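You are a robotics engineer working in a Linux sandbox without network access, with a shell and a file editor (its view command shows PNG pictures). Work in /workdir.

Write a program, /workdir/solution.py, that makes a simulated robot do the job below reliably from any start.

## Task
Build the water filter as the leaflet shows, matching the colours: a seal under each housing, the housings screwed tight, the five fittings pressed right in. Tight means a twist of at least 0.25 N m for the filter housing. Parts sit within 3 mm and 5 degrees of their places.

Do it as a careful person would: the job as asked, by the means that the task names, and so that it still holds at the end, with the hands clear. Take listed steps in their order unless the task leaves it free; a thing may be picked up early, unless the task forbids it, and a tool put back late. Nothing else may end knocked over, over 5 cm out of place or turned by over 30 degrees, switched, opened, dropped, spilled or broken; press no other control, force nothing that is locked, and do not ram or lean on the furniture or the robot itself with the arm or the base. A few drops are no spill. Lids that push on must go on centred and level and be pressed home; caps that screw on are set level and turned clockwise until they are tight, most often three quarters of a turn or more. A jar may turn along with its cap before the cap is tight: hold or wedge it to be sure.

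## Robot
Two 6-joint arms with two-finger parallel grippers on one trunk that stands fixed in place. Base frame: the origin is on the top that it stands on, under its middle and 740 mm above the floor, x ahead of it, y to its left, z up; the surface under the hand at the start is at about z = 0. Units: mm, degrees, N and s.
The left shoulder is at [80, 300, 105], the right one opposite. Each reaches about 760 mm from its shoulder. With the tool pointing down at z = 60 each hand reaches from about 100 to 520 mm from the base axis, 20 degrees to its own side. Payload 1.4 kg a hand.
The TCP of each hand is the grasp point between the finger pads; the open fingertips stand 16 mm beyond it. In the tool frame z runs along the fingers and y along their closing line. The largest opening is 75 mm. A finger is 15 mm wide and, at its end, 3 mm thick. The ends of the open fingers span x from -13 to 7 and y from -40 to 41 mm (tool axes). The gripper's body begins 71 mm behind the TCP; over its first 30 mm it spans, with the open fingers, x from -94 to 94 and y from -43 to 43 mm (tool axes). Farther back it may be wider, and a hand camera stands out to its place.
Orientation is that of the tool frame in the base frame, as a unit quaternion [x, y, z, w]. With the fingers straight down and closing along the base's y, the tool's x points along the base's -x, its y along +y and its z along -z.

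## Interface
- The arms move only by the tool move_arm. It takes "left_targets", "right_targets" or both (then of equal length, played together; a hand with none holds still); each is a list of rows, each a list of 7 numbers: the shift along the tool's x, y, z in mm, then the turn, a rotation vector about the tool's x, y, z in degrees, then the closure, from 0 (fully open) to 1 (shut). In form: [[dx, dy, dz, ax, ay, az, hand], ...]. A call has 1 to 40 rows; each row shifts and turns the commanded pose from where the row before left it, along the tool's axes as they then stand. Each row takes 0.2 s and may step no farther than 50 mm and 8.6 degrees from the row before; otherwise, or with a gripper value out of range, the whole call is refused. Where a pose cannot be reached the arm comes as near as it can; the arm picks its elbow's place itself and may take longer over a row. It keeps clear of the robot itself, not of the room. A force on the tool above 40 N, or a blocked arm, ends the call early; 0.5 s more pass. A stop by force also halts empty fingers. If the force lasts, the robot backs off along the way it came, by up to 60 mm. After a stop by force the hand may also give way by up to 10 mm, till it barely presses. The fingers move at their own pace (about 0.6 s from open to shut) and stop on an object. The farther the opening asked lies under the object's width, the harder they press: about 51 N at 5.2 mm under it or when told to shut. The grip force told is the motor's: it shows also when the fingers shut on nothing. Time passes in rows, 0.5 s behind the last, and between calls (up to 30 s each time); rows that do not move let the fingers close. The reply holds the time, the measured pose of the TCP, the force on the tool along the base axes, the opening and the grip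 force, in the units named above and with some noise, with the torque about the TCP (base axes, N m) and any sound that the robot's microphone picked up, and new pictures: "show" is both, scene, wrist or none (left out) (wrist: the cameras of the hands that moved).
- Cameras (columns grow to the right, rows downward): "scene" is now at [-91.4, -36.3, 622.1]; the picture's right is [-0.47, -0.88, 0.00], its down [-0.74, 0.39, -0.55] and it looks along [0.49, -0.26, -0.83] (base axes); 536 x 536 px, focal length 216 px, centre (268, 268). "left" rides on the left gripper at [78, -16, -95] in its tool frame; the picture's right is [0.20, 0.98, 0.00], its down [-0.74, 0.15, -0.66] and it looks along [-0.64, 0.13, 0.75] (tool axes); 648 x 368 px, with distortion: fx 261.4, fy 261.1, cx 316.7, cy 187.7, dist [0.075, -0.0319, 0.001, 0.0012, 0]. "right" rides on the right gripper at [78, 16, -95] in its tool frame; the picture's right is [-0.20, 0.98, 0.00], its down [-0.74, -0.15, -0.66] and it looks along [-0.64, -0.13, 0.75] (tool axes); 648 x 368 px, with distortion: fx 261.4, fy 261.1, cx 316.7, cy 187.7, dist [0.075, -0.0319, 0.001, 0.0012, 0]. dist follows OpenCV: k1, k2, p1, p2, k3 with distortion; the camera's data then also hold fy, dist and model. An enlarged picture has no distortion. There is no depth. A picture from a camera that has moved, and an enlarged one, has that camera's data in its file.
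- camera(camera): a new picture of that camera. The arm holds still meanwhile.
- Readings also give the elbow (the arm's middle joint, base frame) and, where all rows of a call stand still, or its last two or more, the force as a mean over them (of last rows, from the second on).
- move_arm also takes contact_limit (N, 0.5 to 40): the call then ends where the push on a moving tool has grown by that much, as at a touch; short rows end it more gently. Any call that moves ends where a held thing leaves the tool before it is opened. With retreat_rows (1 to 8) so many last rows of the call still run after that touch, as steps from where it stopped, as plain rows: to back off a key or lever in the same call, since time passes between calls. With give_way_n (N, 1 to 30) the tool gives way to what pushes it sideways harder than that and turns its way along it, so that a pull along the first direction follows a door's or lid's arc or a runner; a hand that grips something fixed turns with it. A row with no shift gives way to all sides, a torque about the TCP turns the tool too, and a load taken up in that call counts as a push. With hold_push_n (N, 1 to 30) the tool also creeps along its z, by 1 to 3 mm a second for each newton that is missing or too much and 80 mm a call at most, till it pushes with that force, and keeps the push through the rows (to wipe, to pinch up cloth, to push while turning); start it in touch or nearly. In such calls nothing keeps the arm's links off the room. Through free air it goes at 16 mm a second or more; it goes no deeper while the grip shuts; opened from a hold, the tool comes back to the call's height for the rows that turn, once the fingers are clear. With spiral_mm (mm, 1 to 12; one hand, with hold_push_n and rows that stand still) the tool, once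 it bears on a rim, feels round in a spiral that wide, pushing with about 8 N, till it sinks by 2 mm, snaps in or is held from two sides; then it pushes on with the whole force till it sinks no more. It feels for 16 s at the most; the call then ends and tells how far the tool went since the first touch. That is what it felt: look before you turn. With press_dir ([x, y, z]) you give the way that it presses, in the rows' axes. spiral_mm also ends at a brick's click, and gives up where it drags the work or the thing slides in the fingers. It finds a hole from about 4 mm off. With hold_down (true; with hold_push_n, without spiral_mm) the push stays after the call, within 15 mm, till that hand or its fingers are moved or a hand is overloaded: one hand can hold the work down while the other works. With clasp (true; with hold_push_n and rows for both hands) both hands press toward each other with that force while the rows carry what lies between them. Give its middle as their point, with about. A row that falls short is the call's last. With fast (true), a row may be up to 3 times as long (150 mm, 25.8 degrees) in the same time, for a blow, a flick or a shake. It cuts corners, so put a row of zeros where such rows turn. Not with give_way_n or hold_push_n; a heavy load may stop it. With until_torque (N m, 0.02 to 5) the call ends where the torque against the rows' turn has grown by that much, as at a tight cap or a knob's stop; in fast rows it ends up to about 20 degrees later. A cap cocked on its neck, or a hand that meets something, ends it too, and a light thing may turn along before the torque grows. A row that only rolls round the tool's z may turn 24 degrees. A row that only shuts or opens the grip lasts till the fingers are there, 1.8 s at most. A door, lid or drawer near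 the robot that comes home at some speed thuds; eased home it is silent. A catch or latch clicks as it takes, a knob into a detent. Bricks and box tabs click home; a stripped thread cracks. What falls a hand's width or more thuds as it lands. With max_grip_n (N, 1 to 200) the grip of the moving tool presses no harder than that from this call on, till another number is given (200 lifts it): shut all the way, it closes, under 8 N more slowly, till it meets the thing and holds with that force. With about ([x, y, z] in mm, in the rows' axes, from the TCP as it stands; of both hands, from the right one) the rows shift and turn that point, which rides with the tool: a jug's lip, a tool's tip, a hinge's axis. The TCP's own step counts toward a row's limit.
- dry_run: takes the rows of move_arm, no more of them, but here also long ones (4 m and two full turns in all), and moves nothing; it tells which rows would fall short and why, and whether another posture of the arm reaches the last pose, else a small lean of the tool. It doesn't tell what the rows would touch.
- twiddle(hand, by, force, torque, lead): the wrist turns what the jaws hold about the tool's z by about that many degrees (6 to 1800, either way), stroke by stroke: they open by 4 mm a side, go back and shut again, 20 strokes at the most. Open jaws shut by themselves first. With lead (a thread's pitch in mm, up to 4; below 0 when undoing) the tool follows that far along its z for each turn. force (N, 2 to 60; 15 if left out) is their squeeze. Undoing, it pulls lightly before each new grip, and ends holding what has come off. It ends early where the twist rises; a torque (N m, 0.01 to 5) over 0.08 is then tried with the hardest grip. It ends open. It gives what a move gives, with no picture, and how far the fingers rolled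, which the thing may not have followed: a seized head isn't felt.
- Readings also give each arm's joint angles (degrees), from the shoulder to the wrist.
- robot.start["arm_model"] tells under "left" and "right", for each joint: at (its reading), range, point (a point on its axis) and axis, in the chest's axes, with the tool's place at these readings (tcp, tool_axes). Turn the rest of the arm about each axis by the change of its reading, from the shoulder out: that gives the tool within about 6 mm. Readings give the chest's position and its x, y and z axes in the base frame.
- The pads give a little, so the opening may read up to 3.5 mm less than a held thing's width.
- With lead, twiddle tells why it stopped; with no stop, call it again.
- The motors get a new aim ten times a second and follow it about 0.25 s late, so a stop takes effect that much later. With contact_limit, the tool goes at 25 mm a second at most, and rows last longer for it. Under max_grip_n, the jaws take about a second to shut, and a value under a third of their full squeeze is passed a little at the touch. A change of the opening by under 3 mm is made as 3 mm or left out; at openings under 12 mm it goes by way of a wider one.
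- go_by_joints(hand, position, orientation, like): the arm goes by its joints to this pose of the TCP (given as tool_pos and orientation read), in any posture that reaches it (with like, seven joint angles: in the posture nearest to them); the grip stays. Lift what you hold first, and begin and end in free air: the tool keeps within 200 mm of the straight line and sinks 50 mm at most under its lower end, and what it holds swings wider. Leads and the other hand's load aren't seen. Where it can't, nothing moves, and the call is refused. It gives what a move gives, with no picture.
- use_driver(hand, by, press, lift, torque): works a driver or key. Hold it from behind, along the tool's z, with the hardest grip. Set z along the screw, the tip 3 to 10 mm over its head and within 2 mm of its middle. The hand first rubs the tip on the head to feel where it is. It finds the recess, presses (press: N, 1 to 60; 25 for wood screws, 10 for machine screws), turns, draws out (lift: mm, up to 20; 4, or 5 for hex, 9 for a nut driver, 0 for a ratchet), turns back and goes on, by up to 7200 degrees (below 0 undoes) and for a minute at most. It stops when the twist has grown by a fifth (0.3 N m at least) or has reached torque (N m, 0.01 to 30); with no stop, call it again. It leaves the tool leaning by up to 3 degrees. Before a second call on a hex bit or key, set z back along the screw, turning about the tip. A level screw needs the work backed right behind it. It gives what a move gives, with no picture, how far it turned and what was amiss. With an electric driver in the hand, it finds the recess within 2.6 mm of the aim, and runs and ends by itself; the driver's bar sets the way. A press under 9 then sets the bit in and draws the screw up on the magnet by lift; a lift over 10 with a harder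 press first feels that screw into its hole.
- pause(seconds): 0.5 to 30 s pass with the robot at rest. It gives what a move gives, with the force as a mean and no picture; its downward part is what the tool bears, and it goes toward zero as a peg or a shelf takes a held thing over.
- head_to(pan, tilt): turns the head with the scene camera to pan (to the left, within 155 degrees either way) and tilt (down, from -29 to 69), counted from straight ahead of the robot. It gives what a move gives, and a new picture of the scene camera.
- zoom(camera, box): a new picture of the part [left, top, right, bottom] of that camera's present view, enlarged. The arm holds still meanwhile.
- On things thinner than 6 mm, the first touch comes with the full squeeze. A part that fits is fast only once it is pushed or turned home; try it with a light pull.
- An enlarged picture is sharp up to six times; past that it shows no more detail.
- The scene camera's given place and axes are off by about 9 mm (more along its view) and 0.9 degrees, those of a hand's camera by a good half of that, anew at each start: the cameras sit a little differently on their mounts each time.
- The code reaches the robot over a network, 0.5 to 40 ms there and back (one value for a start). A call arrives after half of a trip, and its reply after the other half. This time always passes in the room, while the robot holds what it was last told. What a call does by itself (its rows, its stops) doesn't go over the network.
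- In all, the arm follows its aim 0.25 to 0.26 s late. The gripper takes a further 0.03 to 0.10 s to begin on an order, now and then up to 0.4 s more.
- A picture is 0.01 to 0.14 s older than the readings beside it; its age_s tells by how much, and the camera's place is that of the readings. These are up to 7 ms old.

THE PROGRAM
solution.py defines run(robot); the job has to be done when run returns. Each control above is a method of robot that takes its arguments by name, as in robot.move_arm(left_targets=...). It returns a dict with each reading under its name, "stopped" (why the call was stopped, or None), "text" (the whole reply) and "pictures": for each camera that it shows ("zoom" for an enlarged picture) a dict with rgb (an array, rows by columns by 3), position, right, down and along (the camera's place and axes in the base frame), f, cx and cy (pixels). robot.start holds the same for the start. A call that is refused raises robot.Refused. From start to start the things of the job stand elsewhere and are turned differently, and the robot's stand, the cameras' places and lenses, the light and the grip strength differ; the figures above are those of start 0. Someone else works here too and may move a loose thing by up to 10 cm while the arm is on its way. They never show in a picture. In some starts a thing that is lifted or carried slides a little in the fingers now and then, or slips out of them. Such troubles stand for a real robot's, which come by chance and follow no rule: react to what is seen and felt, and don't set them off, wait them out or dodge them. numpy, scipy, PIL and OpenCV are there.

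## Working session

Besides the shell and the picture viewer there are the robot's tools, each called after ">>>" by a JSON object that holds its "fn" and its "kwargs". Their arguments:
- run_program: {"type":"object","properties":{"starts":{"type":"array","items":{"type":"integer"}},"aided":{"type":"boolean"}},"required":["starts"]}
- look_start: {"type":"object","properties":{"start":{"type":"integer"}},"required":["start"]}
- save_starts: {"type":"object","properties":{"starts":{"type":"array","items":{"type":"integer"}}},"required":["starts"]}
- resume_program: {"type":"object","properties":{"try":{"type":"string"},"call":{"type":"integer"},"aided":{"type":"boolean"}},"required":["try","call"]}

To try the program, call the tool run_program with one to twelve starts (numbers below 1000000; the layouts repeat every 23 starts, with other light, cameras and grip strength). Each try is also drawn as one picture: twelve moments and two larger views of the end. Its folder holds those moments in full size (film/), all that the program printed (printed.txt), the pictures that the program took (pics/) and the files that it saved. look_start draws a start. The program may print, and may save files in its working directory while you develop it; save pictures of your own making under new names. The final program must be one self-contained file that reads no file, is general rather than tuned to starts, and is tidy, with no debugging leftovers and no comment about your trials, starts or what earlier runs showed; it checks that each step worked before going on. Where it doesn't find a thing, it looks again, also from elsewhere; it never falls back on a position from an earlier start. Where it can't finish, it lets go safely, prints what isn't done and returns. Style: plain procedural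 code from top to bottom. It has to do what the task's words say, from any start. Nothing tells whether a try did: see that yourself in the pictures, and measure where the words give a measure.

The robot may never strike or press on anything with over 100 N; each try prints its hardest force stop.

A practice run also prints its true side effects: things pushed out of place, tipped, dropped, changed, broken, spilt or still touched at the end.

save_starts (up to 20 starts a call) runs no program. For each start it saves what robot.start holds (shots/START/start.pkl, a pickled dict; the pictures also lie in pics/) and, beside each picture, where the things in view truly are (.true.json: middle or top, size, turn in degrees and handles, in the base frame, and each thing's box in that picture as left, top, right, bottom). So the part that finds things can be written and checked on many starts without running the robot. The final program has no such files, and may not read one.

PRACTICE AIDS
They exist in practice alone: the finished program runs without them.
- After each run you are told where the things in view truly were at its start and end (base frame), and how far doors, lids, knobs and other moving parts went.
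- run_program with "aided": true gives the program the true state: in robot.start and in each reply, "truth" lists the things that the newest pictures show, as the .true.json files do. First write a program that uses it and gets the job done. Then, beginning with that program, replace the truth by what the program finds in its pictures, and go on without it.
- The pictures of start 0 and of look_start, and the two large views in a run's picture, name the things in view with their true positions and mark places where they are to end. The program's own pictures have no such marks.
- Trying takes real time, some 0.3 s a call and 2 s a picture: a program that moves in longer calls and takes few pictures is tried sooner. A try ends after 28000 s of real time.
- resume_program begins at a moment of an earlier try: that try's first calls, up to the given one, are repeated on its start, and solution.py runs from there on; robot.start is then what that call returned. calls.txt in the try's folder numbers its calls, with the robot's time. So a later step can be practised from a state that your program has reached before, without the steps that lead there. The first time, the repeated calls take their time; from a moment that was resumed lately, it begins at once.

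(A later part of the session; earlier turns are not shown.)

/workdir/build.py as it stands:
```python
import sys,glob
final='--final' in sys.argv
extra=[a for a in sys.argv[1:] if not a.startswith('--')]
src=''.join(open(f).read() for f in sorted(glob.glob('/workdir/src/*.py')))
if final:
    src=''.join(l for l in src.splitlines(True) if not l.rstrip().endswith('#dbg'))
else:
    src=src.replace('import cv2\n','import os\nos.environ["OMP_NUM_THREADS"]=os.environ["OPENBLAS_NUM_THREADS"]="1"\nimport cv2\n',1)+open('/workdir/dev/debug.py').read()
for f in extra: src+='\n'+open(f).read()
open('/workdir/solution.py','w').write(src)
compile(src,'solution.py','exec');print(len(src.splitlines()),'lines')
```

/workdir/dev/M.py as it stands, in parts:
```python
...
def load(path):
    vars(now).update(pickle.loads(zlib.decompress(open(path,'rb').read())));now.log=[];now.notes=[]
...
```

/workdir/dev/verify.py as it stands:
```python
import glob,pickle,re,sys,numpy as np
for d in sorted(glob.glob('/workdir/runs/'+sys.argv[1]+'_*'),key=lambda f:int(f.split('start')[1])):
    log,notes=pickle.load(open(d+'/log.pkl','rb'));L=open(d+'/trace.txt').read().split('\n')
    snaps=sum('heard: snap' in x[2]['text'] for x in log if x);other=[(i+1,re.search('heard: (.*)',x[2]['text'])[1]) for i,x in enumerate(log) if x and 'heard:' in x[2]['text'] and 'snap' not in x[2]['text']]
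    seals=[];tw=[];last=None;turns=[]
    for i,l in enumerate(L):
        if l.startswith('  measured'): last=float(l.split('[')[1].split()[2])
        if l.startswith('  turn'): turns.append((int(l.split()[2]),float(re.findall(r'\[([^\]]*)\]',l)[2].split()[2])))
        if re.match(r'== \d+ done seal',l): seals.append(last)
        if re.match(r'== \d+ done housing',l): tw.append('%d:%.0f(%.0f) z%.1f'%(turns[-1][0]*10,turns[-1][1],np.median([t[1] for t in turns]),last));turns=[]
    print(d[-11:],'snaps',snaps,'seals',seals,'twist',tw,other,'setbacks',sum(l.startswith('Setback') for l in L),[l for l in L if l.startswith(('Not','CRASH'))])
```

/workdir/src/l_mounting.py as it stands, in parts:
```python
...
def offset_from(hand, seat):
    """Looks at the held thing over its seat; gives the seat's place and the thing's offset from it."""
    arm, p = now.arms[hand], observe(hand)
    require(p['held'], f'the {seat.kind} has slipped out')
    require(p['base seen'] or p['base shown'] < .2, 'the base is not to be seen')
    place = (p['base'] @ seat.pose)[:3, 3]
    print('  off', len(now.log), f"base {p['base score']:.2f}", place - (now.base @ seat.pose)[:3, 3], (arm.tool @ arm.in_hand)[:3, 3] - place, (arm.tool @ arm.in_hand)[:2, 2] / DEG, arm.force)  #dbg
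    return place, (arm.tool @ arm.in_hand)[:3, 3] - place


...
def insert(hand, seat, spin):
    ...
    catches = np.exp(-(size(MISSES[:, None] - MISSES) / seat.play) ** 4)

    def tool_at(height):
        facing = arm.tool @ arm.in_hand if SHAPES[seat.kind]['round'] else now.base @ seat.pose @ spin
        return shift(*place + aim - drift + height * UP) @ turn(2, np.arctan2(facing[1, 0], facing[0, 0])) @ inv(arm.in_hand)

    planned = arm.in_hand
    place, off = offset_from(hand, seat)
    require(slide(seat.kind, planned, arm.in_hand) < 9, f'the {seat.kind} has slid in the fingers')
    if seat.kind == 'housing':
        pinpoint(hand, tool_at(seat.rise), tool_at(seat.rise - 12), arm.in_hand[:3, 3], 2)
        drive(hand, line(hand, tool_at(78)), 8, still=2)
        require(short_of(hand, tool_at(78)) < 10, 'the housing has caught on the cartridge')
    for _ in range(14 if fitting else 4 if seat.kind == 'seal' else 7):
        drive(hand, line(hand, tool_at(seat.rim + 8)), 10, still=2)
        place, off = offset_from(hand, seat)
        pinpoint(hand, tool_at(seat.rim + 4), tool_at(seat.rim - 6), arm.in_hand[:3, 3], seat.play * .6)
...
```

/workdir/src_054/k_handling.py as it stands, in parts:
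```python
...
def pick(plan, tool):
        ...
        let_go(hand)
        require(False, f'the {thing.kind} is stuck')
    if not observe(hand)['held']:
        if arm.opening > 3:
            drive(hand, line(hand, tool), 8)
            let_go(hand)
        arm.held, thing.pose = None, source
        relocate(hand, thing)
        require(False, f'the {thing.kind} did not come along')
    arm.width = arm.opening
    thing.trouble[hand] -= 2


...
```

```bash
cd /workdir && for d in runs/04[589]_start* runs/05[0-4]_start*; do l=$(grep -h "has slipped out\|has slid\|did not come along" $d/trace.txt 2>/dev/null | sed 's/Setback: the //; s/ has slipped out/:out/; s/ has slid in the fingers/:slid/; s/ did not come along/:stay/' | tr '\n' ' '); [ -n "$l" ] && echo "${d:5} $l" | cut -c1-150; done
```

```text
045_start36 bung:out 
045_start37 seal:out 
045_start40 elbow:out spout:slid 
045_start46 knob:slid 
048_start47 seal:out seal:out seal:out gauge:out 
048_start49 yellow:slid 
048_start50 seal:out seal:stay seal:stay seal:stay seal:stay seal:stay 
048_start51 seal:out housing:slid housing:slid 
048_start53 housing:slid 
048_start55 seal:out housing:out 
048_start57 seal:out 
048_start58 seal:out 
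053_start60 yellow:slid 
053_start62 seal:out 
053_start64 housing:slid housing:slid 
053_start65 orange:slid 
053_start68 seal:out seal:out housing:slid 
053_start69 housing:slid knob:slid 
053_start71 knob:slid 
054_start78 seal:out seal:out seal:out seal:stay seal:stay seal:out 
054_start81 seal:out gauge:stay 
054_start83 housing:slid 
```

```bash
cd /workdir && python build.py && rm -rf src_059 && cp -r src src_059
```

```text
2529 lines
```

>>> {"fn": "run_program", "kwargs": {"starts": [85,86,87,88,89,90,91,92,93,94,95,96]}}

```text
start 85: the program ran to its end; ended at 2195 s after 979 calls; force stops 0; side effects: none; picture: runs/059_start85/film.png
truly, at the start (base frame, mm): filter base middle [299.0, -102.0, 27.0], turned -87.0 degrees; seal ring middle [426.0, -28.0, 19.0], turned 90.0 degrees; sediment cartridge middle [123.0, -70.0, 48.0], turned -106.0 degrees; seal ring middle [426.0, -115.0, 19.0], turned 90.0 degrees; carbon cartridge middle [493.0, -95.0, 48.0], turned -173.0 degrees; seal ring middle [426.0, -202.0, 19.0], turned 90.0 degrees; resin cartridge middle [440.0, 57.0, 48.0], turned -17.0 degrees; filter housing middle [170.0, 162.0, 28.0], turned 116.0 degrees; filter housing middle [303.0, 148.0, 28.0], turned -84.0 degrees; filter housing middle [494.0, 216.0, 28.0], turned 32.0 degrees; inlet elbow middle [497.0, -256.0, 8.0], turned -2.0 degrees; pressure gauge middle [401.0, -399.0, 19.0], turned -29.0 degrees; drain bung middle [294.0, -419.0, 11.0], turned -19.0 degrees; tap knob middle [466.0, -409.0, 15.0], turned -39.0 degrees; swan spout middle [268.0, -336.0, 75.0], turned -95.0 degrees; pilot nozzle middle [398.0, 300.0, 38.0], turned 90.0 degrees
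truly, at the end (base frame, mm): filter base middle [299.0, -101.0, 27.0], turned -87.0 degrees; seal ring middle [334.0, -185.0, 32.0], turned -83.0 degrees; sediment cartridge middle [325.0, -12.0, 78.0], turned 116.0 degrees; seal ring middle [329.0, -100.0, 32.0], turned -162.0 degrees; carbon cartridge middle [329.0, -99.0, 78.0], turned -178.0 degrees; seal ring middle [325.0, -13.0, 32.0], turned -28.0 degrees; resin cartridge middle [334.0, -186.0, 78.0], turned -46.0 degrees; filter housing middle [325.0, -12.0, 88.0], turned 165.0 degrees; filter housing middle [329.0, -99.0, 88.0], turned 138.0 degrees; filter housing middle [334.0, -186.0, 88.0], turned -105.0 degrees; inlet elbow middle [240.0, 4.0, 54.0], turned -86.0 degrees; pressure gauge middle [251.0, -49.0, 52.0], turned 29.0 degrees; drain bung middle [253.0, -103.0, 50.0], turned 133.0 degrees; tap knob middle [256.0, -157.0, 53.0], turned 76.0 degrees; swan spout middle [232.0, -213.0, 102.0], turned -87.0 degrees
the right arm was stopped in row 5 (right hand): the held thing left the tool
the seal has slipped out
the right arm was stopped in row 4 (right hand): the held thing left the tool
the seal has slipped out
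the left arm could not reach a place
the fingers missed the knob
 calls 979 cpu 328

start 86: the program ran to its end; ended at 2237 s after 1004 calls; force stops 0; side effects: none; picture: runs/059_start86/film.png
truly, at the start (base frame, mm): filter base middle [251.0, -321.0, 27.0], turned -90.0 degrees; seal ring middle [406.0, -244.0, 19.0], turned 90.0 degrees; sediment cartridge middle [309.0, -139.0, 48.0], turned 54.0 degrees; seal ring middle [406.0, -331.0, 19.0], turned 90.0 degrees; carbon cartridge middle [243.0, -85.0, 48.0], turned -174.0 degrees; seal ring middle [405.0, -418.0, 19.0], turned 90.0 degrees; resin cartridge middle [486.0, -28.0, 48.0], turned 80.0 degrees; filter housing middle [120.0, -129.0, 28.0], turned 21.0 degrees; filter housing middle [325.0, -24.0, 53.0], turned 93.0 degrees; filter housing middle [406.0, -29.0, 53.0], turned 80.0 degrees; inlet elbow middle [435.0, -609.0, 8.0], turned -5.0 degrees; pressure gauge middle [58.0, -428.0, 19.0], turned 107.0 degrees; drain bung middle [506.0, -437.0, 11.0], turned -103.0 degrees; tap knob middle [516.0, -576.0, 15.0], turned -139.0 degrees; swan spout middle [247.0, -561.0, 75.0], turned -91.0 degrees; seal board middle [406.0, -331.0, 9.0], turned -90.0 degrees
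truly, at the end (base frame, mm): filter base middle [251.0, -321.0, 27.0], turned -90.0 degrees; seal ring middle [280.0, -234.0, 32.0], turned 89.0 degrees; sediment cartridge middle [281.0, -235.0, 78.0], turned 82.0 degrees; seal ring middle [280.0, -409.0, 32.0], turned 129.0 degrees; carbon cartridge middle [280.0, -321.0, 78.0], turned 62.0 degrees; resin cartridge middle [280.0, -408.0, 78.0], turned -11.0 degrees; filter housing middle [281.0, -321.0, 88.0], turned -180.0 degrees; filter housing middle [280.0, -234.0, 88.0], turned 80.0 degrees; filter housing middle [281.0, -408.0, 88.0], turned 30.0 degrees; inlet elbow middle [197.0, -213.0, 54.0], turned -92.0 degrees; pressure gauge middle [204.0, -267.0, 52.0], turned -6.0 degrees; drain bung middle [205.0, -321.0, 49.0], turned -133.0 degrees; tap knob middle [205.0, -375.0, 52.0], turned 141.0 degrees; swan spout middle [177.0, -430.0, 101.0], turned -90.0 degrees
the right arm was stopped in row 5 (right hand): the held thing left the tool
the right arm could not reach a place
the right arm could not reach a place
the right arm could not reach a place
the right arm could not reach a place
the right arm could not reach a place
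 calls 1004 cpu 302

start 87: the program ran to its end; ended at 2061 s after 908 calls; force stops 0; side effects: none; picture: runs/059_start87/film.png
truly, at the start (base frame, mm): filter base middle [302.0, -126.0, 27.0], turned -92.0 degrees; seal ring middle [428.0, 12.0, 19.0], turned 92.0 degrees; sediment cartridge middle [160.0, 182.0, 48.0], turned -54.0 degrees; seal ring middle [431.0, -75.0, 19.0], turned 92.0 degrees; carbon cartridge middle [158.0, -59.0, 48.0], turned 118.0 degrees; seal ring middle [434.0, -162.0, 19.0], turned 92.0 degrees; resin cartridge middle [158.0, -141.0, 48.0], turned 61.0 degrees; filter housing middle [157.0, 98.0, 28.0], turned -3.0 degrees; filter housing middle [331.0, 147.0, 28.0], turned 8.0 degrees; filter housing middle [471.0, 137.0, 28.0], turned 54.0 degrees; inlet elbow middle [388.0, -415.0, 8.0], turned 110.0 degrees; pressure gauge middle [503.0, -76.0, 19.0], turned -76.0 degrees; drain bung middle [217.0, -320.0, 11.0], turned -127.0 degrees; swan spout middle [296.0, -357.0, 75.0], turned -92.0 degrees; pilot nozzle middle [398.0, 300.0, 38.0], turned 90.0 degrees; flame probe middle [398.0, 258.0, 38.0], turned 90.0 degrees
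truly, at the end (base frame, mm): filter base middle [302.0, -126.0, 27.0], turned -92.0 degrees; seal ring middle [329.0, -214.0, 32.0], turned -105.0 degrees; sediment cartridge middle [334.0, -40.0, 78.0], turned -92.0 degrees; carbon cartridge middle [332.0, -126.0, 78.0], turned 89.0 degrees; resin cartridge middle [329.0, -213.0, 78.0], turned 40.0 degrees; filter housing middle [334.0, -40.0, 88.0], turned 157.0 degrees; filter housing middle [332.0, -127.0, 88.0], turned -175.0 degrees; filter housing middle [329.0, -214.0, 88.0], turned -136.0 degrees; inlet elbow middle [252.0, -16.0, 54.0], turned -92.0 degrees; pressure gauge middle [257.0, -71.0, 52.0], turned 138.0 degrees; drain bung middle [256.0, -125.0, 49.0], turned -122.0 degrees; tap knob middle [254.0, -179.0, 52.0], turned 45.0 degrees; swan spout middle [225.0, -231.0, 102.0], turned -91.0 degrees
the right arm was stopped in row 4 (right hand): the held thing left the tool
the seal has slipped out
the left arm could not reach a place
the fingers missed the knob
the knob did not come along
 calls 908 cpu 324

start 88: the program ran to its end; ended at 2064 s after 913 calls; force stops 0; side effects: none; picture: runs/059_start88/film.png
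truly, at the start (base frame, mm): filter base middle [195.0, -144.0, 27.0], turned 166.0 degrees; seal ring middle [417.0, -2.0, 19.0], turned 90.0 degrees; sediment cartridge middle [176.0, 22.0, 48.0], turned 154.0 degrees; seal ring middle [417.0, -89.0, 19.0], turned 90.0 degrees; carbon cartridge middle [387.0, 164.0, 48.0], turned 34.0 degrees; seal ring middle [416.0, -176.0, 19.0], turned 90.0 degrees; resin cartridge middle [300.0, 159.0, 48.0], turned 28.0 degrees; filter housing middle [101.0, 103.0, 28.0], turned -11.0 degrees; filter housing middle [378.0, 93.0, 53.0], turned 85.0 degrees; filter housing middle [497.0, 187.0, 28.0], turned 171.0 degrees; inlet elbow middle [192.0, -312.0, 8.0], turned -101.0 degrees; pressure gauge middle [522.0, -430.0, 19.0], turned 148.0 degrees; drain bung middle [509.0, -362.0, 11.0], turned 176.0 degrees; tap knob middle [493.0, -168.0, 15.0], turned 175.0 degrees; swan spout middle [240.0, -365.0, 75.0], turned -85.0 degrees; pilot nozzle middle [398.0, 300.0, 38.0], turned 90.0 degrees
truly, at the end (base frame, mm): filter base middle [195.0, -144.0, 27.0], turned 166.0 degrees; sediment cartridge middle [273.0, -193.0, 78.0], turned -168.0 degrees; seal ring middle [272.0, -193.0, 32.0], turned 121.0 degrees; carbon cartridge middle [187.0, -173.0, 78.0], turned 24.0 degrees; resin cartridge middle [103.0, -153.0, 78.0], turned -49.0 degrees; filter housing middle [188.0, -173.0, 88.0], turned 75.0 degrees; filter housing middle [272.0, -193.0, 88.0], turned 85.0 degrees; filter housing middle [103.0, -153.0, 88.0], turned 161.0 degrees; inlet elbow middle [312.0, -117.0, 54.0], turned 164.0 degrees; pressure gauge middle [258.0, -112.0, 52.0], turned -150.0 degrees; drain bung middle [205.0, -99.0, 51.0],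 turned 41.0 degrees; tap knob middle [153.0, -86.0, 52.0], turned -15.0 degrees; swan spout middle [106.0, -47.0, 102.0], turned 167.0 degrees
the bung is not pressed home
 calls 913 cpu 334

start 89: the program ran to its end; ended at 1977 s after 906 calls; force stops 0; side effects: none; picture: runs/059_start89/film.png
truly, at the start (base frame, mm): filter base middle [293.0, -217.0, 27.0], turned -92.0 degrees; seal ring middle [414.0, -133.0, 19.0], turned 94.0 degrees; sediment cartridge middle [223.0, 31.0, 48.0], turned -177.0 degrees; seal ring middle [419.0, -220.0, 19.0], turned 94.0 degrees; carbon cartridge middle [155.0, -246.0, 48.0], turned -150.0 degrees; seal ring middle [425.0, -307.0, 19.0], turned 94.0 degrees; resin cartridge middle [98.0, -164.0, 48.0], turned 58.0 degrees; filter housing middle [102.0, 108.0, 28.0], turned -76.0 degrees; filter housing middle [335.0, -11.0, 28.0], turned -12.0 degrees; filter housing middle [481.0, 42.0, 28.0], turned 113.0 degrees; inlet elbow middle [346.0, -531.0, 8.0], turned -156.0 degrees; pressure gauge middle [503.0, -197.0, 19.0], turned 180.0 degrees; tap knob middle [457.0, -506.0, 15.0], turned 122.0 degrees; swan spout middle [259.0, -460.0, 75.0], turned -88.0 degrees; spark plug middle [398.0, 242.0, 38.0], turned 90.0 degrees; pilot nozzle middle [398.0, 200.0, 38.0], turned 90.0 degrees
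truly, at the end (base frame, mm): filter base middle [293.0, -217.0, 27.0], turned -92.0 degrees; sediment cartridge middle [324.0, -131.0, 78.0], turned -171.0 degrees; carbon cartridge middle [322.0, -217.0, 78.0], turned 129.0 degrees; seal ring middle [319.0, -304.0, 32.0], turned 115.0 degrees; resin cartridge middle [320.0, -305.0, 78.0], turned 24.0 degrees; filter housing middle [325.0, -131.0, 88.0], turned 171.0 degrees; filter housing middle [323.0, -218.0, 88.0], turned -178.0 degrees; filter housing middle [320.0, -305.0, 88.0], turned -141.0 degrees; inlet elbow middle [242.0, -107.0, 54.0], turned -93.0 degrees; pressure gauge middle [248.0, -161.0, 52.0], turned -174.0 degrees; drain bung middle [247.0, -215.0, 50.0], turned -178.0 degrees; tap knob middle [245.0, -270.0, 52.0], turned 135.0 degrees; swan spout middle [216.0, -322.0, 101.0], turned -93.0 degrees
the fingers missed the elbow
the left arm could not reach a place
 calls 906 cpu 250

start 90: the program ran to its end; ended at 1874 s after 871 calls; force stops 0; side effects: none; picture: runs/059_start90/film.png
truly, at the start (base frame, mm): filter base middle [287.0, -206.0, 27.0], turned -87.0 degrees; seal ring middle [426.0, -128.0, 19.0], turned 90.0 degrees; sediment cartridge middle [106.0, -177.0, 48.0], turned -109.0 degrees; seal ring middle [426.0, -215.0, 19.0], turned 90.0 degrees; carbon cartridge middle [473.0, -55.0, 48.0], turned 138.0 degrees; seal ring middle [426.0, -302.0, 19.0], turned 90.0 degrees; resin cartridge middle [508.0, -203.0, 48.0], turned 112.0 degrees; filter housing middle [134.0, 83.0, 28.0], turned 51.0 degrees; filter housing middle [318.0, 25.0, 53.0], turned 103.0 degrees; filter housing middle [451.0, 25.0, 28.0], turned 172.0 degrees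; inlet elbow middle [494.0, -529.0, 8.0], turned -8.0 degrees; pressure gauge middle [505.0, -295.0, 19.0], turned -16.0 degrees; drain bung middle [171.0, -183.0, 11.0], turned -51.0 degrees; swan spout middle [206.0, -496.0, 75.0], turned -84.0 degrees; spark plug middle [398.0, 242.0, 38.0], turned 90.0 degrees; pilot nozzle middle [398.0, 200.0, 38.0], turned 90.0 degrees
truly, at the end (base frame, mm): filter base middle [287.0, -206.0, 27.0], turned -87.0 degrees; sediment cartridge middle [312.0, -118.0, 78.0], turned -136.0 degrees; seal ring middle [321.0, -290.0, 32.0], turned -47.0 degrees; carbon cartridge middle [316.0, -204.0, 78.0], turned 99.0 degrees; resin cartridge middle [321.0, -291.0, 78.0], turned 76.0 degrees; filter housing middle [321.0, -291.0, 88.0], turned 154.0 degrees; filter housing middle [312.0, -118.0, 88.0], turned 142.0 degrees; filter housing middle [317.0, -204.0, 88.0], turned -29.0 degrees; inlet elbow middle [228.0, -101.0, 54.0], turned -88.0 degrees; pressure gauge middle [238.0, -154.0, 52.0], turned 20.0 degrees; drain bung middle [241.0, -208.0, 49.0], turned -125.0 degrees; tap knob middle [243.0, -262.0, 52.0], turned 136.0 degrees; swan spout middle [218.0, -319.0, 101.0], turned -87.0 degrees
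 calls 871 cpu 231

start 91: the program ran to its end; ended at 1867 s after 842 calls; force stops 0; side effects: none; picture: runs/059_start91/film.png
truly, at the start (base frame, mm): filter base middle [293.0, -115.0, 27.0], turned -90.0 degrees; seal ring middle [426.0, -28.0, 19.0], turned 90.0 degrees; sediment cartridge middle [138.0, -73.0, 48.0], turned 131.0 degrees; seal ring middle [426.0, -115.0, 19.0], turned 90.0 degrees; carbon cartridge middle [512.0, 23.0, 48.0], turned 30.0 degrees; seal ring middle [426.0, -202.0, 19.0], turned 90.0 degrees; resin cartridge middle [273.0, 86.0, 48.0], turned -132.0 degrees; filter housing middle [144.0, 61.0, 28.0], turned -22.0 degrees; filter housing middle [362.0, 106.0, 28.0], turned 146.0 degrees; filter housing middle [475.0, 154.0, 28.0], turned 40.0 degrees; inlet elbow middle [499.0, -261.0, 8.0], turned -90.0 degrees; pressure gauge middle [609.0, -357.0, 19.0], turned -109.0 degrees; drain bung middle [494.0, -111.0, 11.0], turned -88.0 degrees; tap knob middle [413.0, -408.0, 15.0], turned -66.0 degrees; swan spout middle [258.0, -360.0, 75.0], turned -90.0 degrees; pilot nozzle middle [398.0, 300.0, 38.0], turned 90.0 degrees
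truly, at the end (base frame, mm): filter base middle [293.0, -115.0, 27.0], turned -90.0 degrees; sediment cartridge middle [322.0, -28.0, 78.0], turned -174.0 degrees; seal ring middle [322.0, -116.0, 32.0], turned 134.0 degrees; carbon cartridge middle [323.0, -115.0, 78.0], turned -2.0 degrees; seal ring middle [322.0, -28.0, 32.0], turned 144.0 degrees; resin cartridge middle [323.0, -201.0, 78.0], turned 124.0 degrees; filter housing middle [323.0, -115.0, 88.0], turned 151.0 degrees; filter housing middle [323.0, -28.0, 88.0], turned 171.0 degrees; filter housing middle [323.0, -202.0, 88.0], turned -136.0 degrees; inlet elbow middle [239.0, -7.0, 54.0], turned -91.0 degrees; pressure gauge middle [247.0, -61.0, 52.0], turned -116.0 degrees; drain bung middle [247.0, -115.0, 49.0], turned -163.0 degrees; tap knob middle [247.0, -169.0, 52.0], turned 60.0 degrees; swan spout middle [219.0, -224.0, 101.0], turned -88.0 degrees
a place is out of reach
 calls 842 cpu 225

start 92: the program ran to its end; ended at 2254 s after 1027 calls; force stops 0; side effects: none; picture: runs/059_start92/film.png
truly, at the start (base frame, mm): filter base middle [293.0, -329.0, 27.0], turned -89.0 degrees; seal ring middle [426.0, -228.0, 19.0], turned 90.0 degrees; sediment cartridge middle [390.0, -115.0, 48.0], turned 70.0 degrees; seal ring middle [426.0, -315.0, 19.0], turned 90.0 degrees; carbon cartridge middle [463.0, -138.0, 48.0], turned -157.0 degrees; seal ring middle [426.0, -402.0, 19.0], turned 90.0 degrees; resin cartridge middle [214.0, -130.0, 48.0], turned -51.0 degrees; filter housing middle [68.0, -138.0, 28.0], turned -34.0 degrees; filter housing middle [285.0, -32.0, 28.0], turned 89.0 degrees; filter housing middle [495.0, -49.0, 53.0],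 turned 114.0 degrees; inlet elbow middle [468.0, -449.0, 8.0], turned 57.0 degrees; pressure gauge middle [588.0, -579.0, 19.0], turned -166.0 degrees; drain bung middle [501.0, -388.0, 11.0], turned 149.0 degrees; tap knob middle [164.0, -310.0, 15.0], turned 177.0 degrees; swan spout middle [258.0, -560.0, 75.0], turned -90.0 degrees; jet manifold middle [430.0, 300.0, 13.0], turned -90.0 degrees
truly, at the end (base frame, mm): filter base middle [293.0, -329.0, 27.0], turned -89.0 degrees; seal ring middle [323.0, -329.0, 33.0], turned 90.0 degrees; sediment cartridge middle [321.0, -241.0, 78.0], turned 57.0 degrees; seal ring middle [321.0, -242.0, 32.0], turned 122.0 degrees; carbon cartridge middle [322.0, -329.0, 78.0], turned 117.0 degrees; resin cartridge middle [324.0, -416.0, 78.0], turned 25.0 degrees; filter housing middle [323.0, -328.0, 88.0], turned -110.0 degrees; filter housing middle [321.0, -241.0, 88.0], turned 175.0 degrees; filter housing middle [324.0, -415.0, 88.0], turned 65.0 degrees; inlet elbow middle [237.0, -222.0, 54.0], turned -90.0 degrees; pressure gauge middle [246.0, -276.0, 52.0], turned -51.0 degrees; drain bung middle [247.0, -330.0, 49.0], turned 126.0 degrees; tap knob middle [248.0, -384.0, 52.0], turned 92.0 degrees; swan spout middle [221.0, -438.0, 101.0], turned -88.0 degrees
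the right arm was stopped in row 6 (right hand): the held thing left the tool
the housing has caught on the cartridge
the housing has to be brought in anew
 calls 1027 cpu 311

start 93: the program ran to its end; ended at 2089 s after 899 calls; force stops 0; side effects: none; picture: runs/059_start93/film.png
truly, at the start (base frame, mm): filter base middle [293.0, -115.0, 27.0], turned -90.0 degrees; seal ring middle [426.0, -28.0, 19.0], turned 90.0 degrees; sediment cartridge middle [80.0, -90.0, 48.0], turned 79.0 degrees; seal ring middle [426.0, -115.0, 19.0], turned 90.0 degrees; carbon cartridge middle [501.0, -214.0, 48.0], turned 77.0 degrees; seal ring middle [426.0, -202.0, 19.0], turned 90.0 degrees; resin cartridge middle [510.0, -76.0, 48.0], turned 26.0 degrees; filter housing middle [281.0, 70.0, 28.0], turned 170.0 degrees; filter housing middle [237.0, 186.0, 53.0], turned 96.0 degrees; filter housing middle [449.0, 120.0, 28.0], turned -97.0 degrees; inlet elbow middle [519.0, -154.0, 8.0], turned 31.0 degrees; drain bung middle [514.0, -5.0, 11.0], turned -12.0 degrees; tap knob middle [623.0, -351.0, 15.0], turned 110.0 degrees; swan spout middle [242.0, -347.0, 75.0], turned -99.0 degrees; pilot nozzle middle [398.0, 300.0, 38.0], turned 90.0 degrees; flame probe middle [398.0, 258.0, 38.0], turned 90.0 degrees
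truly, at the end (base frame, mm): filter base middle [293.0, -115.0, 27.0], turned -90.0 degrees; seal ring middle [323.0, -201.0, 32.0], turned -133.0 degrees; sediment cartridge middle [323.0, -29.0, 78.0], turned -82.0 degrees; carbon cartridge middle [323.0, -114.0, 78.0], turned 87.0 degrees; seal ring middle [322.0, -28.0, 33.0], turned -58.0 degrees; resin cartridge middle [323.0, -201.0, 78.0], turned -23.0 degrees; filter housing middle [323.0, -115.0, 88.0], turned -161.0 degrees; filter housing middle [323.0, -28.0, 88.0], turned 73.0 degrees; filter housing middle [323.0, -202.0, 88.0], turned -147.0 degrees; inlet elbow middle [240.0, -7.0, 54.0], turned -91.0 degrees; pressure gauge middle [247.0, -61.0, 52.0], turned 60.0 degrees; drain bung middle [247.0, -115.0, 49.0], turned -175.0 degrees; tap knob middle [247.0, -169.0, 52.0], turned 119.0 degrees; swan spout middle [220.0, -223.0, 101.0], turned -89.0 degrees
the right arm could not reach a place
the base has moved
 calls 899 cpu 333

start 94: the program ran to its end; ended at 2481 s after 1063 calls; force stops 0; side effects: none; picture: runs/059_start94/film.png
truly, at the start (base frame, mm): filter base middle [293.0, -315.0, 27.0], turned -90.0 degrees; seal ring middle [427.0, -156.0, 19.0], turned 92.0 degrees; sediment cartridge middle [250.0, -124.0, 48.0], turned 71.0 degrees; seal ring middle [429.0, -243.0, 19.0], turned 92.0 degrees; carbon cartridge middle [511.0, -309.0, 48.0], turned -162.0 degrees; seal ring middle [432.0, -330.0, 19.0], turned 92.0 degrees; resin cartridge middle [515.0, -100.0, 48.0], turned -167.0 degrees; filter housing middle [133.0, -130.0, 28.0], turned -65.0 degrees; filter housing middle [286.0, -32.0, 28.0], turned -10.0 degrees; filter housing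 middle [493.0, -13.0, 28.0], turned 9.0 degrees; inlet elbow middle [198.0, -611.0, 8.0], turned -175.0 degrees; drain bung middle [176.0, -519.0, 11.0], turned 175.0 degrees; tap knob middle [433.0, -598.0, 12.0], turned 39.0 degrees; swan spout middle [288.0, -579.0, 75.0], turned -83.0 degrees; jet manifold middle [430.0, 300.0, 13.0], turned -90.0 degrees; seal board middle [429.0, -243.0, 9.0], turned -88.0 degrees
truly, at the end (base frame, mm): filter base middle [291.0, -315.0, 27.0], turned -91.0 degrees; seal ring middle [322.0, -228.0, 32.0], turned 79.0 degrees; sediment cartridge middle [322.0, -228.0, 78.0], turned 74.0 degrees; seal ring middle [321.0, -315.0, 32.0], turned 133.0 degrees; carbon cartridge middle [321.0, -315.0, 78.0], turned 142.0 degrees; seal ring middle [320.0, -403.0, 32.0], turned -101.0 degrees; resin cartridge middle [320.0, -403.0, 78.0], turned 26.0 degrees; filter housing middle [320.0, -403.0, 88.0], turned -159.0 degrees; filter housing middle [323.0, -229.0, 88.0], turned 174.0 degrees; filter housing middle [321.0, -316.0, 88.0], turned 118.0 degrees; inlet elbow middle [239.0, -206.0, 55.0], turned -91.0 degrees; pressure gauge middle [246.0, -261.0, 52.0], turned 67.0 degrees; drain bung middle [245.0, -315.0, 50.0], turned 99.0 degrees; tap knob middle [244.0, -369.0, 52.0], turned 135.0 degrees; swan spout middle [216.0, -422.0, 101.0], turned -89.0 degrees
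the housing has slid in the fingers
the housing has to be brought in anew
the housing has slid in the fingers
the housing has to be brought in anew
the spout does not point the right way
 calls 1063 cpu 330

start 95: the program ran to its end; ended at 1886 s after 879 calls; force stops 0; side effects: none; picture: runs/059_start95/film.png
truly, at the start (base frame, mm): filter base middle [293.0, -165.0, 27.0], turned -90.0 degrees; seal ring middle [417.0, -74.0, 19.0], turned 89.0 degrees; sediment cartridge middle [160.0, -147.0, 48.0], turned -81.0 degrees; seal ring middle [414.0, -161.0, 19.0], turned 89.0 degrees; carbon cartridge middle [406.0, -3.0, 48.0], turned -75.0 degrees; seal ring middle [412.0, -248.0, 19.0], turned 89.0 degrees; resin cartridge middle [487.0, 49.0, 48.0], turned 32.0 degrees; filter housing middle [226.0, 73.0, 28.0], turned -140.0 degrees; filter housing middle [354.0, 91.0, 53.0], turned 104.0 degrees; filter housing middle [491.0, 158.0, 28.0], turned 145.0 degrees; inlet elbow middle [285.0, -457.0, 8.0], turned 59.0 degrees; pressure gauge middle [613.0, -428.0, 19.0], turned 15.0 degrees; drain bung middle [350.0, -469.0, 11.0], turned -59.0 degrees; tap knob middle [396.0, -312.0, 15.0], turned -93.0 degrees; swan spout middle [258.0, -410.0, 75.0], turned -90.0 degrees; spark plug middle [398.0, 292.0, 38.0], turned 90.0 degrees
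truly, at the end (base frame, mm): filter base middle [293.0, -165.0, 27.0], turned -90.0 degrees; sediment cartridge middle [322.0, -78.0, 78.0], turned -61.0 degrees; carbon cartridge middle [323.0, -165.0, 78.0], turned -91.0 degrees; seal ring middle [322.0, -252.0, 32.0], turned 69.0 degrees; resin cartridge middle [322.0, -252.0, 78.0], turned 74.0 degrees; filter housing middle [323.0, -165.0, 88.0], turned -134.0 degrees; filter housing middle [323.0, -78.0, 88.0], turned 116.0 degrees; filter housing middle [323.0, -252.0, 88.0], turned -115.0 degrees; inlet elbow middle [240.0, -57.0, 54.0], turned -92.0 degrees; pressure gauge middle [247.0, -111.0, 52.0], turned 8.0 degrees; drain bung middle [247.0, -165.0, 49.0], turned 162.0 degrees; tap knob middle [247.0, -219.0, 52.0], turned -180.0 degrees; swan spout middle [219.0, -273.0, 101.0], turned -92.0 degrees
the fingers missed the orange
the right arm was stopped in row 33 (right hand): the held thing left the tool
the knob has slipped out
 calls 879 cpu 229

start 96: the program ran to its end; ended at 2275 s after 1029 calls; force stops 0; side effects: none; picture: runs/059_start96/film.png
truly, at the start (base frame, mm): filter base middle [284.0, -103.0, 27.0], turned 89.0 degrees; seal ring middle [418.0, -38.0, 19.0], turned 89.0 degrees; sediment cartridge middle [545.0, 181.0, 48.0], turned -142.0 degrees; seal ring middle [416.0, -125.0, 19.0], turned 89.0 degrees; carbon cartridge middle [499.0, -107.0, 48.0], turned 161.0 degrees; seal ring middle [415.0, -212.0, 19.0], turned 89.0 degrees; resin cartridge middle [150.0, -27.0, 48.0], turned -9.0 degrees; filter housing middle [148.0, 107.0, 28.0], turned 104.0 degrees; filter housing middle [328.0, 110.0, 28.0], turned -114.0 degrees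; filter housing middle [445.0, 140.0, 28.0], turned -94.0 degrees; inlet elbow middle [505.0, -200.0, 8.0], turned 85.0 degrees; pressure gauge middle [431.0, -371.0, 19.0], turned -4.0 degrees; drain bung middle [424.0, -299.0, 11.0], turned 35.0 degrees; swan spout middle [133.0, -378.0, 75.0], turned -84.0 degrees; pilot nozzle middle [398.0, 300.0, 38.0], turned 90.0 degrees; flame probe middle [398.0, 258.0, 38.0], turned 90.0 degrees
truly, at the end (base frame, mm): filter base middle [284.0, -103.0, 27.0], turned 89.0 degrees; sediment cartridge middle [251.0, -190.0, 78.0], turned 130.0 degrees; seal ring middle [256.0, -15.0, 33.0], turned -13.0 degrees; carbon cartridge middle [253.0, -102.0, 78.0], turned 53.0 degrees; seal ring middle [254.0, -103.0, 32.0], turned 51.0 degrees; resin cartridge middle [255.0, -16.0, 78.0], turned 34.0 degrees; filter housing middle [256.0, -15.0, 88.0], turned 168.0 degrees; filter housing middle [254.0, -102.0, 88.0], turned 150.0 degrees; filter housing middle [251.0, -189.0, 88.0], turned -150.0 degrees; pressure gauge middle [328.0, -158.0, 52.0], turned -14.0 degrees; drain bung middle [330.0, -104.0, 49.0], turned 58.0 degrees; tap knob middle [331.0, -51.0, 52.0], turned -122.0 degrees; swan spout middle [359.0, 4.0, 102.0], turned 90.0 degrees
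the spout has slid in the fingers
the spout has to be brought in anew
the spout has slid in the fingers
the spout has to be brought in anew
the spout has slid in the fingers
the spout has to be brought in anew
 calls 1029 cpu 315
```

```bash
cd /workdir && python dev/verify.py 059 | cut -c1-220; grep -n "bung" runs/059_start88/trace.txt | head -3; awk '/PLAN.*bung/{f=1} /done bung/{f=0} f' runs/059_start88/trace.txt | cut -c1-170 | grep -v "  held"
```

```text
059_start85 snaps 5 seals [1.1, 1.5, 1.5] twist ['1090:91(8) z4.1', '1110:88(9) z4.7', '1100:58(9) z3.3'] [] setbacks 6 []
059_start86 snaps 5 seals [1.0, 1.5, 1.3] twist ['1090:64(8) z3.8', '1090:60(8) z4.8', '1090:83(9) z4.3'] [] setbacks 7 []
059_start87 snaps 5 seals [1.5, 1.1, 2.0] twist ['1100:102(10) z1.8', '1090:58(9) z4.1', '1090:54(8) z4.6'] [] setbacks 5 []
059_start88 snaps 4 seals [1.3, 1.4, 1.1] twist ['1090:77(9) z3.2', '1100:58(9) z2.7', '1090:87(9) z5.2'] [] setbacks 1 []
059_start89 snaps 5 seals [1.3, 1.6, 1.1] twist ['1090:47(9) z4.2', '1110:61(8) z4.1', '1110:93(8) z3.4'] [] setbacks 2 []
059_start90 snaps 5 seals [1.6, 1.5, 1.0] twist ['1090:61(8) z5.0', '1090:48(8) z3.7', '1090:74(8) z4.0'] [] setbacks 0 []
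059_start91 snaps 5 seals [1.1, 1.0, 0.8] twist ['1090:54(8) z3.8', '1090:56(8) z3.8', '1090:48(7) z4.1'] [] setbacks 1 []
059_start92 snaps 5 seals [1.6, 1.8, 1.8] twist ['1100:78(10) z4.0', '1090:54(9) z4.5', '1090:52(8) z3.3'] [] setbacks 3 []
059_start93 snaps 5 seals [1.4, 1.5, 1.5] twist ['1090:43(8) z4.6', '1090:71(8) z3.9', '1090:67(9) z4.3'] [] setbacks 2 []
059_start94 snaps 5 seals [1.6, 1.7, 1.7] twist ['1110:73(10) z3.6', '1100:96(9) z4.3', '1110:101(9) z3.8'] [] setbacks 5 []
059_start95 snaps 5 seals [1.5, 1.8, 1.2] twist ['1090:58(8) z4.2', '1100:51(9) z4.5', '1110:68(8) z3.7'] [] setbacks 3 []
059_start96 snaps 5 seals [1.4, 1.6, 1.5] twist ['1090:47(9) z5.0', '1090:56(9) z4.8', '1100:100(9) z4.5'] [] setbacks 9 []
15:  found 18 bung 0.85 [ 504.7 -374.4   10. ] [ 1.  -0.1 -0. ]
404:PLAN 586 bung 13.8 right [ 487.4 -382.6   10. ] relay  [-0.9  0.   0.3] [20.7  0.   2.5] [  0   0 -28]
406:  seen 592 bung 0.83 0.96 [ 490.  -378.8   10.9] [2.6 3.9 0.9] [ 1.  -0.1 -0. ] 0.9
PLAN 586 bung 13.8 right [ 487.4 -382.6   10. ] relay  [-0.9  0.   0.3] [20.7  0.   2.5] [  0   0 -28]
  drift 587 [ 1.9 -0.4 -0.3  0.  -1.3  0. ]
  seen 592 bung 0.83 0.96 [ 490.  -378.8   10.9] [2.6 3.9 0.9] [ 1.  -0.1 -0. ] 0.9
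  at 595 [-1.3  0.2  0.5] [-2.2 -0.2  0.6]
  grip 596 20.0 20.5 [-1.5  0.1  0.5] [-2.2  0.6 -0.1]
  LAY 598 12.9 [ 490.5 -118.7   10. ] [-0.1  1.   0. ]
  seen 604 bung 0.82 0.89 [ 486.7 -100.    13.3] [-2.3  2.8  3.3] [-0.1  1.  -0. ] 3.3
PLAN 605 bung 8.6 left [ 486.7 -100.    10. ]   [ 0.8  0.  -0.6] [-19.2   0.   28.6] [  0   0 -28]
  seen 609 bung 1.03 0.99 [ 486.2 -100.2    3.7] [-0.5 -0.2 -6.3] [-0.1  1.   0.1] -6.3
  at 613 [ 0.9  0.2 -1.2] [-4.5  3.7  0.2]
  grip 614 19.5 20.5 [ 0.1  1.3 -0.7] [-0.1  1.7  0.2]
SEAT 616 bung 6.2 240
== 616 held bung cpu 150 t 1323
  off 618 base 0.84 [ 0.6 -1.  -0.4] [-0.8  2.5 27.1] [ 0.3 -0.3] [-3.3  2.   0.3]
  off 620 base 0.86 [ 0.5 -0.6 -0.6] [ 1.8 -0.3 22.9] [-0.3 -0.3] [1.  0.3 1.3]
  off 626 base 0.82 [ 1.2  0.1 -4.5] [-0.8 -1.2  7.6] [0.5 0.4] [-1.1  1.9 12.1]
  measured 630 0.83 base 0.79 [   0.1    0.2    8.9    0.1   -0.4 -124. ] True
== 630 mounted bung cpu 151 t 1350
PRESS 630 1.2 right [-0.  0. -1.] [ 0.  0. 35.]
  push 638 16 False [ 0.1 -0.2 -4.8] [ 0.9  2.  22.8]
  push 639 20 False [-0.2  0.1 -4.1] [-0.1  0.2 26.5]
  push 640 25 False [ 1.6 -0.2 -2.4] [-0.3  1.  29.1]
  push 641 30 False [ 1.6  0.2 -0.1] [ 0.4  1.  30.4]
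  push 642 34 False [ 1.6  0.4 -0. ] [-0.7  1.1 31. ]
  push 643 38 False [1.5 0.4 0.4] [ 0.7  2.  35.8]
  measured 647 0.82 base 0.66 [   0.     0.1    3.1   -0.    -0.2 -128.1] True
Setback: the bung is not pressed home
   at 647 ['complete', 'press']
PRESS 647 2.7 left [-0.  0. -1.] [ 0.   0.  37.5]
  push 655 16 False [0.9 1.2 4.1] [-0.3 -3.  13.6]
  push 656 20 False [0.9 1.3 4.8] [-2.3  2.3 14.4]
  push 657 25 False [0.6 1.5 5.5] [-1.8 -0.4 19.6]
  push 658 30 False [0.2 3.  9.9] [-2.9 -0.3 22.2]
  push 659 34 False [ 0.1  3.7 13.5] [-0.9 -2.5 27. ]
  push 660 38 False [ 0.3  4.1 15.1] [ 0.4 -4.4 32.1]
  push 661 43 False [-0.2  4.1 15.8] [-1.3 -3.2 34.2]
  measured 665 0.77 base 0.63 [  -0.1   -0.     0.1   -0.1   -0.1 -132.8] True
```

```bash
cd /workdir && cat > dev/snapf.py <<'E'
import sys,glob,re,numpy as np
rows={}
for d in sorted(sum([glob.glob(f'runs/{b}_start*') for b in sys.argv[1:]],[])):
    kind=None; last=[]; out={}
    for l in open(d+'/trace.txt'):
        w=l.split()
        if l.startswith('SEAT'): kind=w[2]
        if w and w[0]=='push':
            f=[float(x) for x in re.findall(r'-?\d+\.?\d*',l.split('[')[-1])]
            last.append(round(f[2]))
            if w[3]=='True': out[kind]=f'{max(last[:-1] or [0])}/{w[2]}'; last=[]
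        if l.startswith('==') and 'done' in l:
            if last: out[kind]=f'NO{last}'
            last=[]
    print(d[5:],' '.join(f'{k[:2]} {out.get(k,"-"):7}' for k in ('bung','gauge','elbow','spout','knob')))
E
python dev/snapf.py 053 054 059; python - <<'E'
import pickle
log,notes=pickle.load(open('/workdir/runs/059_start88/log.pkl','rb'))
for n in (636,637,642,643,660,661): print(n, log[n][2]['text'][:700].replace('\n',' | '),'\n')
E
```

```text
053_start59 bu 26/30   ga 0/16    el 17/20   sp 19/20   kn 19/20  
053_start60 bu 38/25   ga 21/25   el 18/25   sp 20/20   kn 0/16   
053_start61 bu 22/25   ga 18/20   el 17/20   sp 0/16    kn 0/16   
053_start62 bu 23/34   ga 21/25   el 21/25   sp 22/25   kn 17/20  
053_start63 bu 18/25   ga 16/20   el 0/16    sp 23/25   kn 0/16   
053_start64 bu 24/34   ga 17/20   el 22/25   sp 0/16    kn 32/33  
053_start65 bu 18/20   ga 30/43   el 24/30   sp 20/25   kn 21/25  
053_start66 bu 23/38   ga 0/16    el 0/16    sp 19/20   kn 0/16   
053_start67 bu 31/34   ga 0/16    el 19/25   sp 22/25   kn 24/25  
053_start68 bu 19/25   ga 0/16    el 17/20   sp 18/20   kn 23/25  
053_start69 bu 22/30   ga 30/34   el 20/30   sp 20/25   kn 22/25  
053_start71 bu 19/20   ga 24/25   el 19/20   sp 19/20   kn 20/20  
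054_start72 bu 22/38   ga 21/25   el 20/25   sp 18/20   kn 22/20  
054_start73 bu 23/30   ga 22/25   el 19/20   sp 19/20   kn 20/25  
054_start74 bu 24/30   ga 20/20   el 16/20   sp 18/20   kn 36/30  
054_start75 bu 19/20   ga 22/25   el 17/20   sp 18/20   kn 18/20  
054_start76 bu 0/16    ga 20/20   el 24/30   sp 25/30   kn 28/30  
054_start77 bu 26/25   ga 20/20   el 22/25   sp 15/20   kn 25/25  
054_start78 bu -       ga -       el -       sp -       kn -      
054_start80 bu 0/16    ga 19/20   el 0/16    sp 20/20   kn 19/20  
054_start81 bu 17/20   ga 18/20   el 16/20   sp 19/20   kn 0/16   
054_start82 bu 22/30   ga 21/25   el 18/20   sp 0/16    kn 24/25  
054_start83 bu 18/20   ga 19/25   el 23/30   sp 0/16    kn 0/16   
054_start84 bu 31/43   ga 21/25   el 22/25   sp 21/20   kn 0/16   
059_start85 bu 17/20   ga 21/25   el 17/20   sp 0/16    kn 0/16   
059_start86 bu 0/16    ga 17/20   el 0/16    sp 29/43   kn 22/25  
059_start87 bu 22/25   ga 23/25   el 22/25   sp 0/16    kn 20/30  
059_start88 bu NO[23, 26, 29, 30, 31, 36, 14, 14, 20, 22, 27, 32, 34] ga 0/16    el 25/34   sp 0/16    kn 24/30  
059_start89 bu 20/20   ga 0/16    el 19/25   sp 20/25   kn 25/34  
059_start90 bu 15/20   ga 0/16    el 20/30   sp 22/25   kn 21/25  
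059_start91 bu 16/25   ga 22/25   el 22/30   sp 0/16    kn 26/25  
059_start92 bu 0/16    ga 0/16    el 31/34   sp 22/25   kn 0/16   
059_start93 bu 23/25   ga 0/16    el 18/20   sp 22/20   kn 25/30  
059_start94 bu 18/25   ga 0/16    el 0/16    sp 20/20   kn 32/33  
059_start95 bu 20/30   ga 19/20   el 18/20   sp 0/16    kn 19/20  
059_start96 bu 18/20   ga 16/20   el 19/20   sp 19/20   kn 25/30  
636 time_s: 1370.8 | left_tool_pos: [290.6, 308.5, 515.8] | left_orientation: [-0.03, 0.704, -0.001, 0.71] | left_ft_force: [0.4, -1.3, -1.4] | left_mean force: [0.62, -1.38, -0.79] | left_wrist_torque: [-0.06, 0.02, 0.0] | left_opening: 40.5 | left_grip_force: 0.0 | left_joint angles: [-3.4, -31.5, 0.0, 70.6, 50.5, 88.8, 2.5] | left_elbow: [-58.1, 293.1, 330.0] | right_tool_pos: [194.7, -86.2, 76.7] | right_orientation: [-0.453, 0.89, 0.043, 0.009] | right_ft_force: [-0.7, -0.6, 1.6] | right_mean force: [-0.42, -0.8, 1.27] | right_wrist_torque: [-0.04, 0.02, 0.04] | right_opening: 19.8 | right_grip_force: 49.9 | right_joint angles: [55.0, 3.4, 0.0, 111.8, 61.6, 86.1, 1.2] | right_elbow: [80.0, -270.9, 369.1] | right joints allow a  

637 time_s: 1373.5 | left_tool_pos: [290.5, 308.6, 515.9] | left_orientation: [-0.029, 0.704, -0.002, 0.71] | left_ft_force: [0.3, -2.1, -1.0] | left_mean force: [0.62, -1.4, -0.41] | left_wrist_torque: [-0.01, 0.01, 0.04] | left_opening: 40.5 | left_grip_force: 0.0 | left_joint angles: [-3.4, -31.5, 0.0, 70.6, 50.5, 88.8, 2.5] | left_elbow: [-58.1, 293.1, 330.0] | right_tool_pos: [193.2, -85.3, 73.8] | right_orientation: [-0.461, 0.886, 0.04, 0.011] | right_ft_force: [0.9, 2.0, 22.8] | right_mean force: [1.59, 1.64, 23.22] | right_wrist_torque: [-0.35, 0.11, 0.05] | right_opening: 20.0 | right_grip_force: 49.5 | right_joint angles: [55.7, 3.5, 0.0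, 112.3, 61.0, 86.5, 0.9] | right_elbow: [80.2, -269.8, 369.1] | right joints allow a  

642 time_s: 1380.7 | left_tool_pos: [290.3, 308.6, 516.3] | left_orientation: [-0.03, 0.703, -0.002, 0.71] | left_ft_force: [-0.1, -1.2, -0.1] | left_mean force: [0.4, -0.83, -0.35] | left_wrist_torque: [-0.06, 0.07, 0.03] | left_opening: 40.5 | left_grip_force: 0.0 | left_joint angles: [-3.5, -31.5, 0.0, 70.5, 50.5, 88.8, 2.5] | left_elbow: [-58.1, 293.1, 330.0] | right_tool_pos: [193.0, -87.0, 68.1] | right_orientation: [-0.459, 0.888, 0.037, 0.007] | right_ft_force: [0.7, 2.0, 35.8] | right_mean force: [-0.17, 2.02, 35.02] | right_wrist_torque: [-0.59, 0.12, 0.09] | right_opening: 20.0 | right_grip_force: 50.2 | right_joint angles: [55.6, 3.9, 0.0, 113.3, 60.0, 86.6, 1.0] | right_elbow: [81.0, -268.8, 367.9] | right joints allow  

643 time_s: 1382.7 | left_tool_pos: [290.2, 308.6, 516.4] | left_orientation: [-0.029, 0.703, -0.002, 0.71] | left_ft_force: [0.8, -1.2, -1.3] | left_wrist_torque: [-0.02, 0.04, 0.01] | left_opening: 40.5 | left_grip_force: 0.0 | left_joint angles: [-3.5, -31.5, 0.0, 70.5, 50.5, 88.8, 2.5] | left_elbow: [-58.1, 293.1, 330.0] | right_tool_pos: [194.6, -85.8, 74.8] | right_orientation: [-0.458, 0.888, 0.044, 0.014] | right_ft_force: [0.6, 1.2, 5.6] | right_wrist_torque: [-0.23, 0.06, 0.0] | right_opening: 20.0 | right_grip_force: 50.1 | right_joint angles: [55.3, 3.0, 0.0, 112.6, 60.6, 86.3, 0.8] | right_elbow: [79.0, -272.0, 369.0] | right joints allow a turn about the tool's z of: [120.0, -120.0] | chest position: [-0.1, 0.0, 105. 

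660 time_s: 1415.3 | left_tool_pos: [205.9, -91.3, 58.6] | left_orientation: [-0.337, 0.941, 0.022, -0.007] | left_ft_force: [-1.3, -3.2, 34.2] | left_mean force: [-1.7, -3.1, 34.31] | left_wrist_torque: [0.06, -0.14, 0.07] | left_opening: 19.8 | left_grip_force: 50.1 | left_joint angles: [63.5, 33.4, 0.0, 76.4, 72.8, 89.5, 102.8] | left_elbow: [134.0, 151.8, 324.9] | right_tool_pos: [297.4, -287.2, 539.5] | right_orientation: [-0.023, 0.674, 0.026, 0.738] | right_ft_force: [1.1, 0.8, -0.5] | right_mean force: [0.03, 0.66, -0.74] | right_wrist_torque: [0.01, 0.03, 0.01] | right_opening: 36.0 | right_grip_force: 0.0 | right_joint angles: [0.8, -30.2, 0.0, 69.1, 45.9, 86.9, 0.3] | right_elbow: [-52.9, -302.1, 333.1] | left joints allo 

661 time_s: 1417.9 | left_tool_pos: [206.9, -95.1, 70.0] | left_orientation: [-0.34, 0.94, 0.007, -0.016] | left_ft_force: [-2.3, -0.7, -0.5] | left_wrist_torque: [-0.03, 0.0, 0.01] | left_opening: 19.8 | left_grip_force: 49.8 | left_joint angles: [63.1, 32.5, 0.0, 75.5, 73.1, 88.4, 102.9] | left_elbow: [132.8, 156.1, 328.0] | right_tool_pos: [297.4, -287.3, 539.7] | right_orientation: [-0.023, 0.674, 0.026, 0.738] | right_ft_force: [0.1, 0.6, -0.7] | right_wrist_torque: [-0.02, 0.05, 0.03] | right_opening: 36.0 | right_grip_force: 0.0 | right_joint angles: [0.8, -30.2, 0.0, 69.0, 45.9, 86.9, 0.3] | right_elbow: [-52.9, -302.1, 333.1] | left joints allow a turn about the tool's z of: [230.0, -10.0] | chest position: [-0.1, 0.0, 10 
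```

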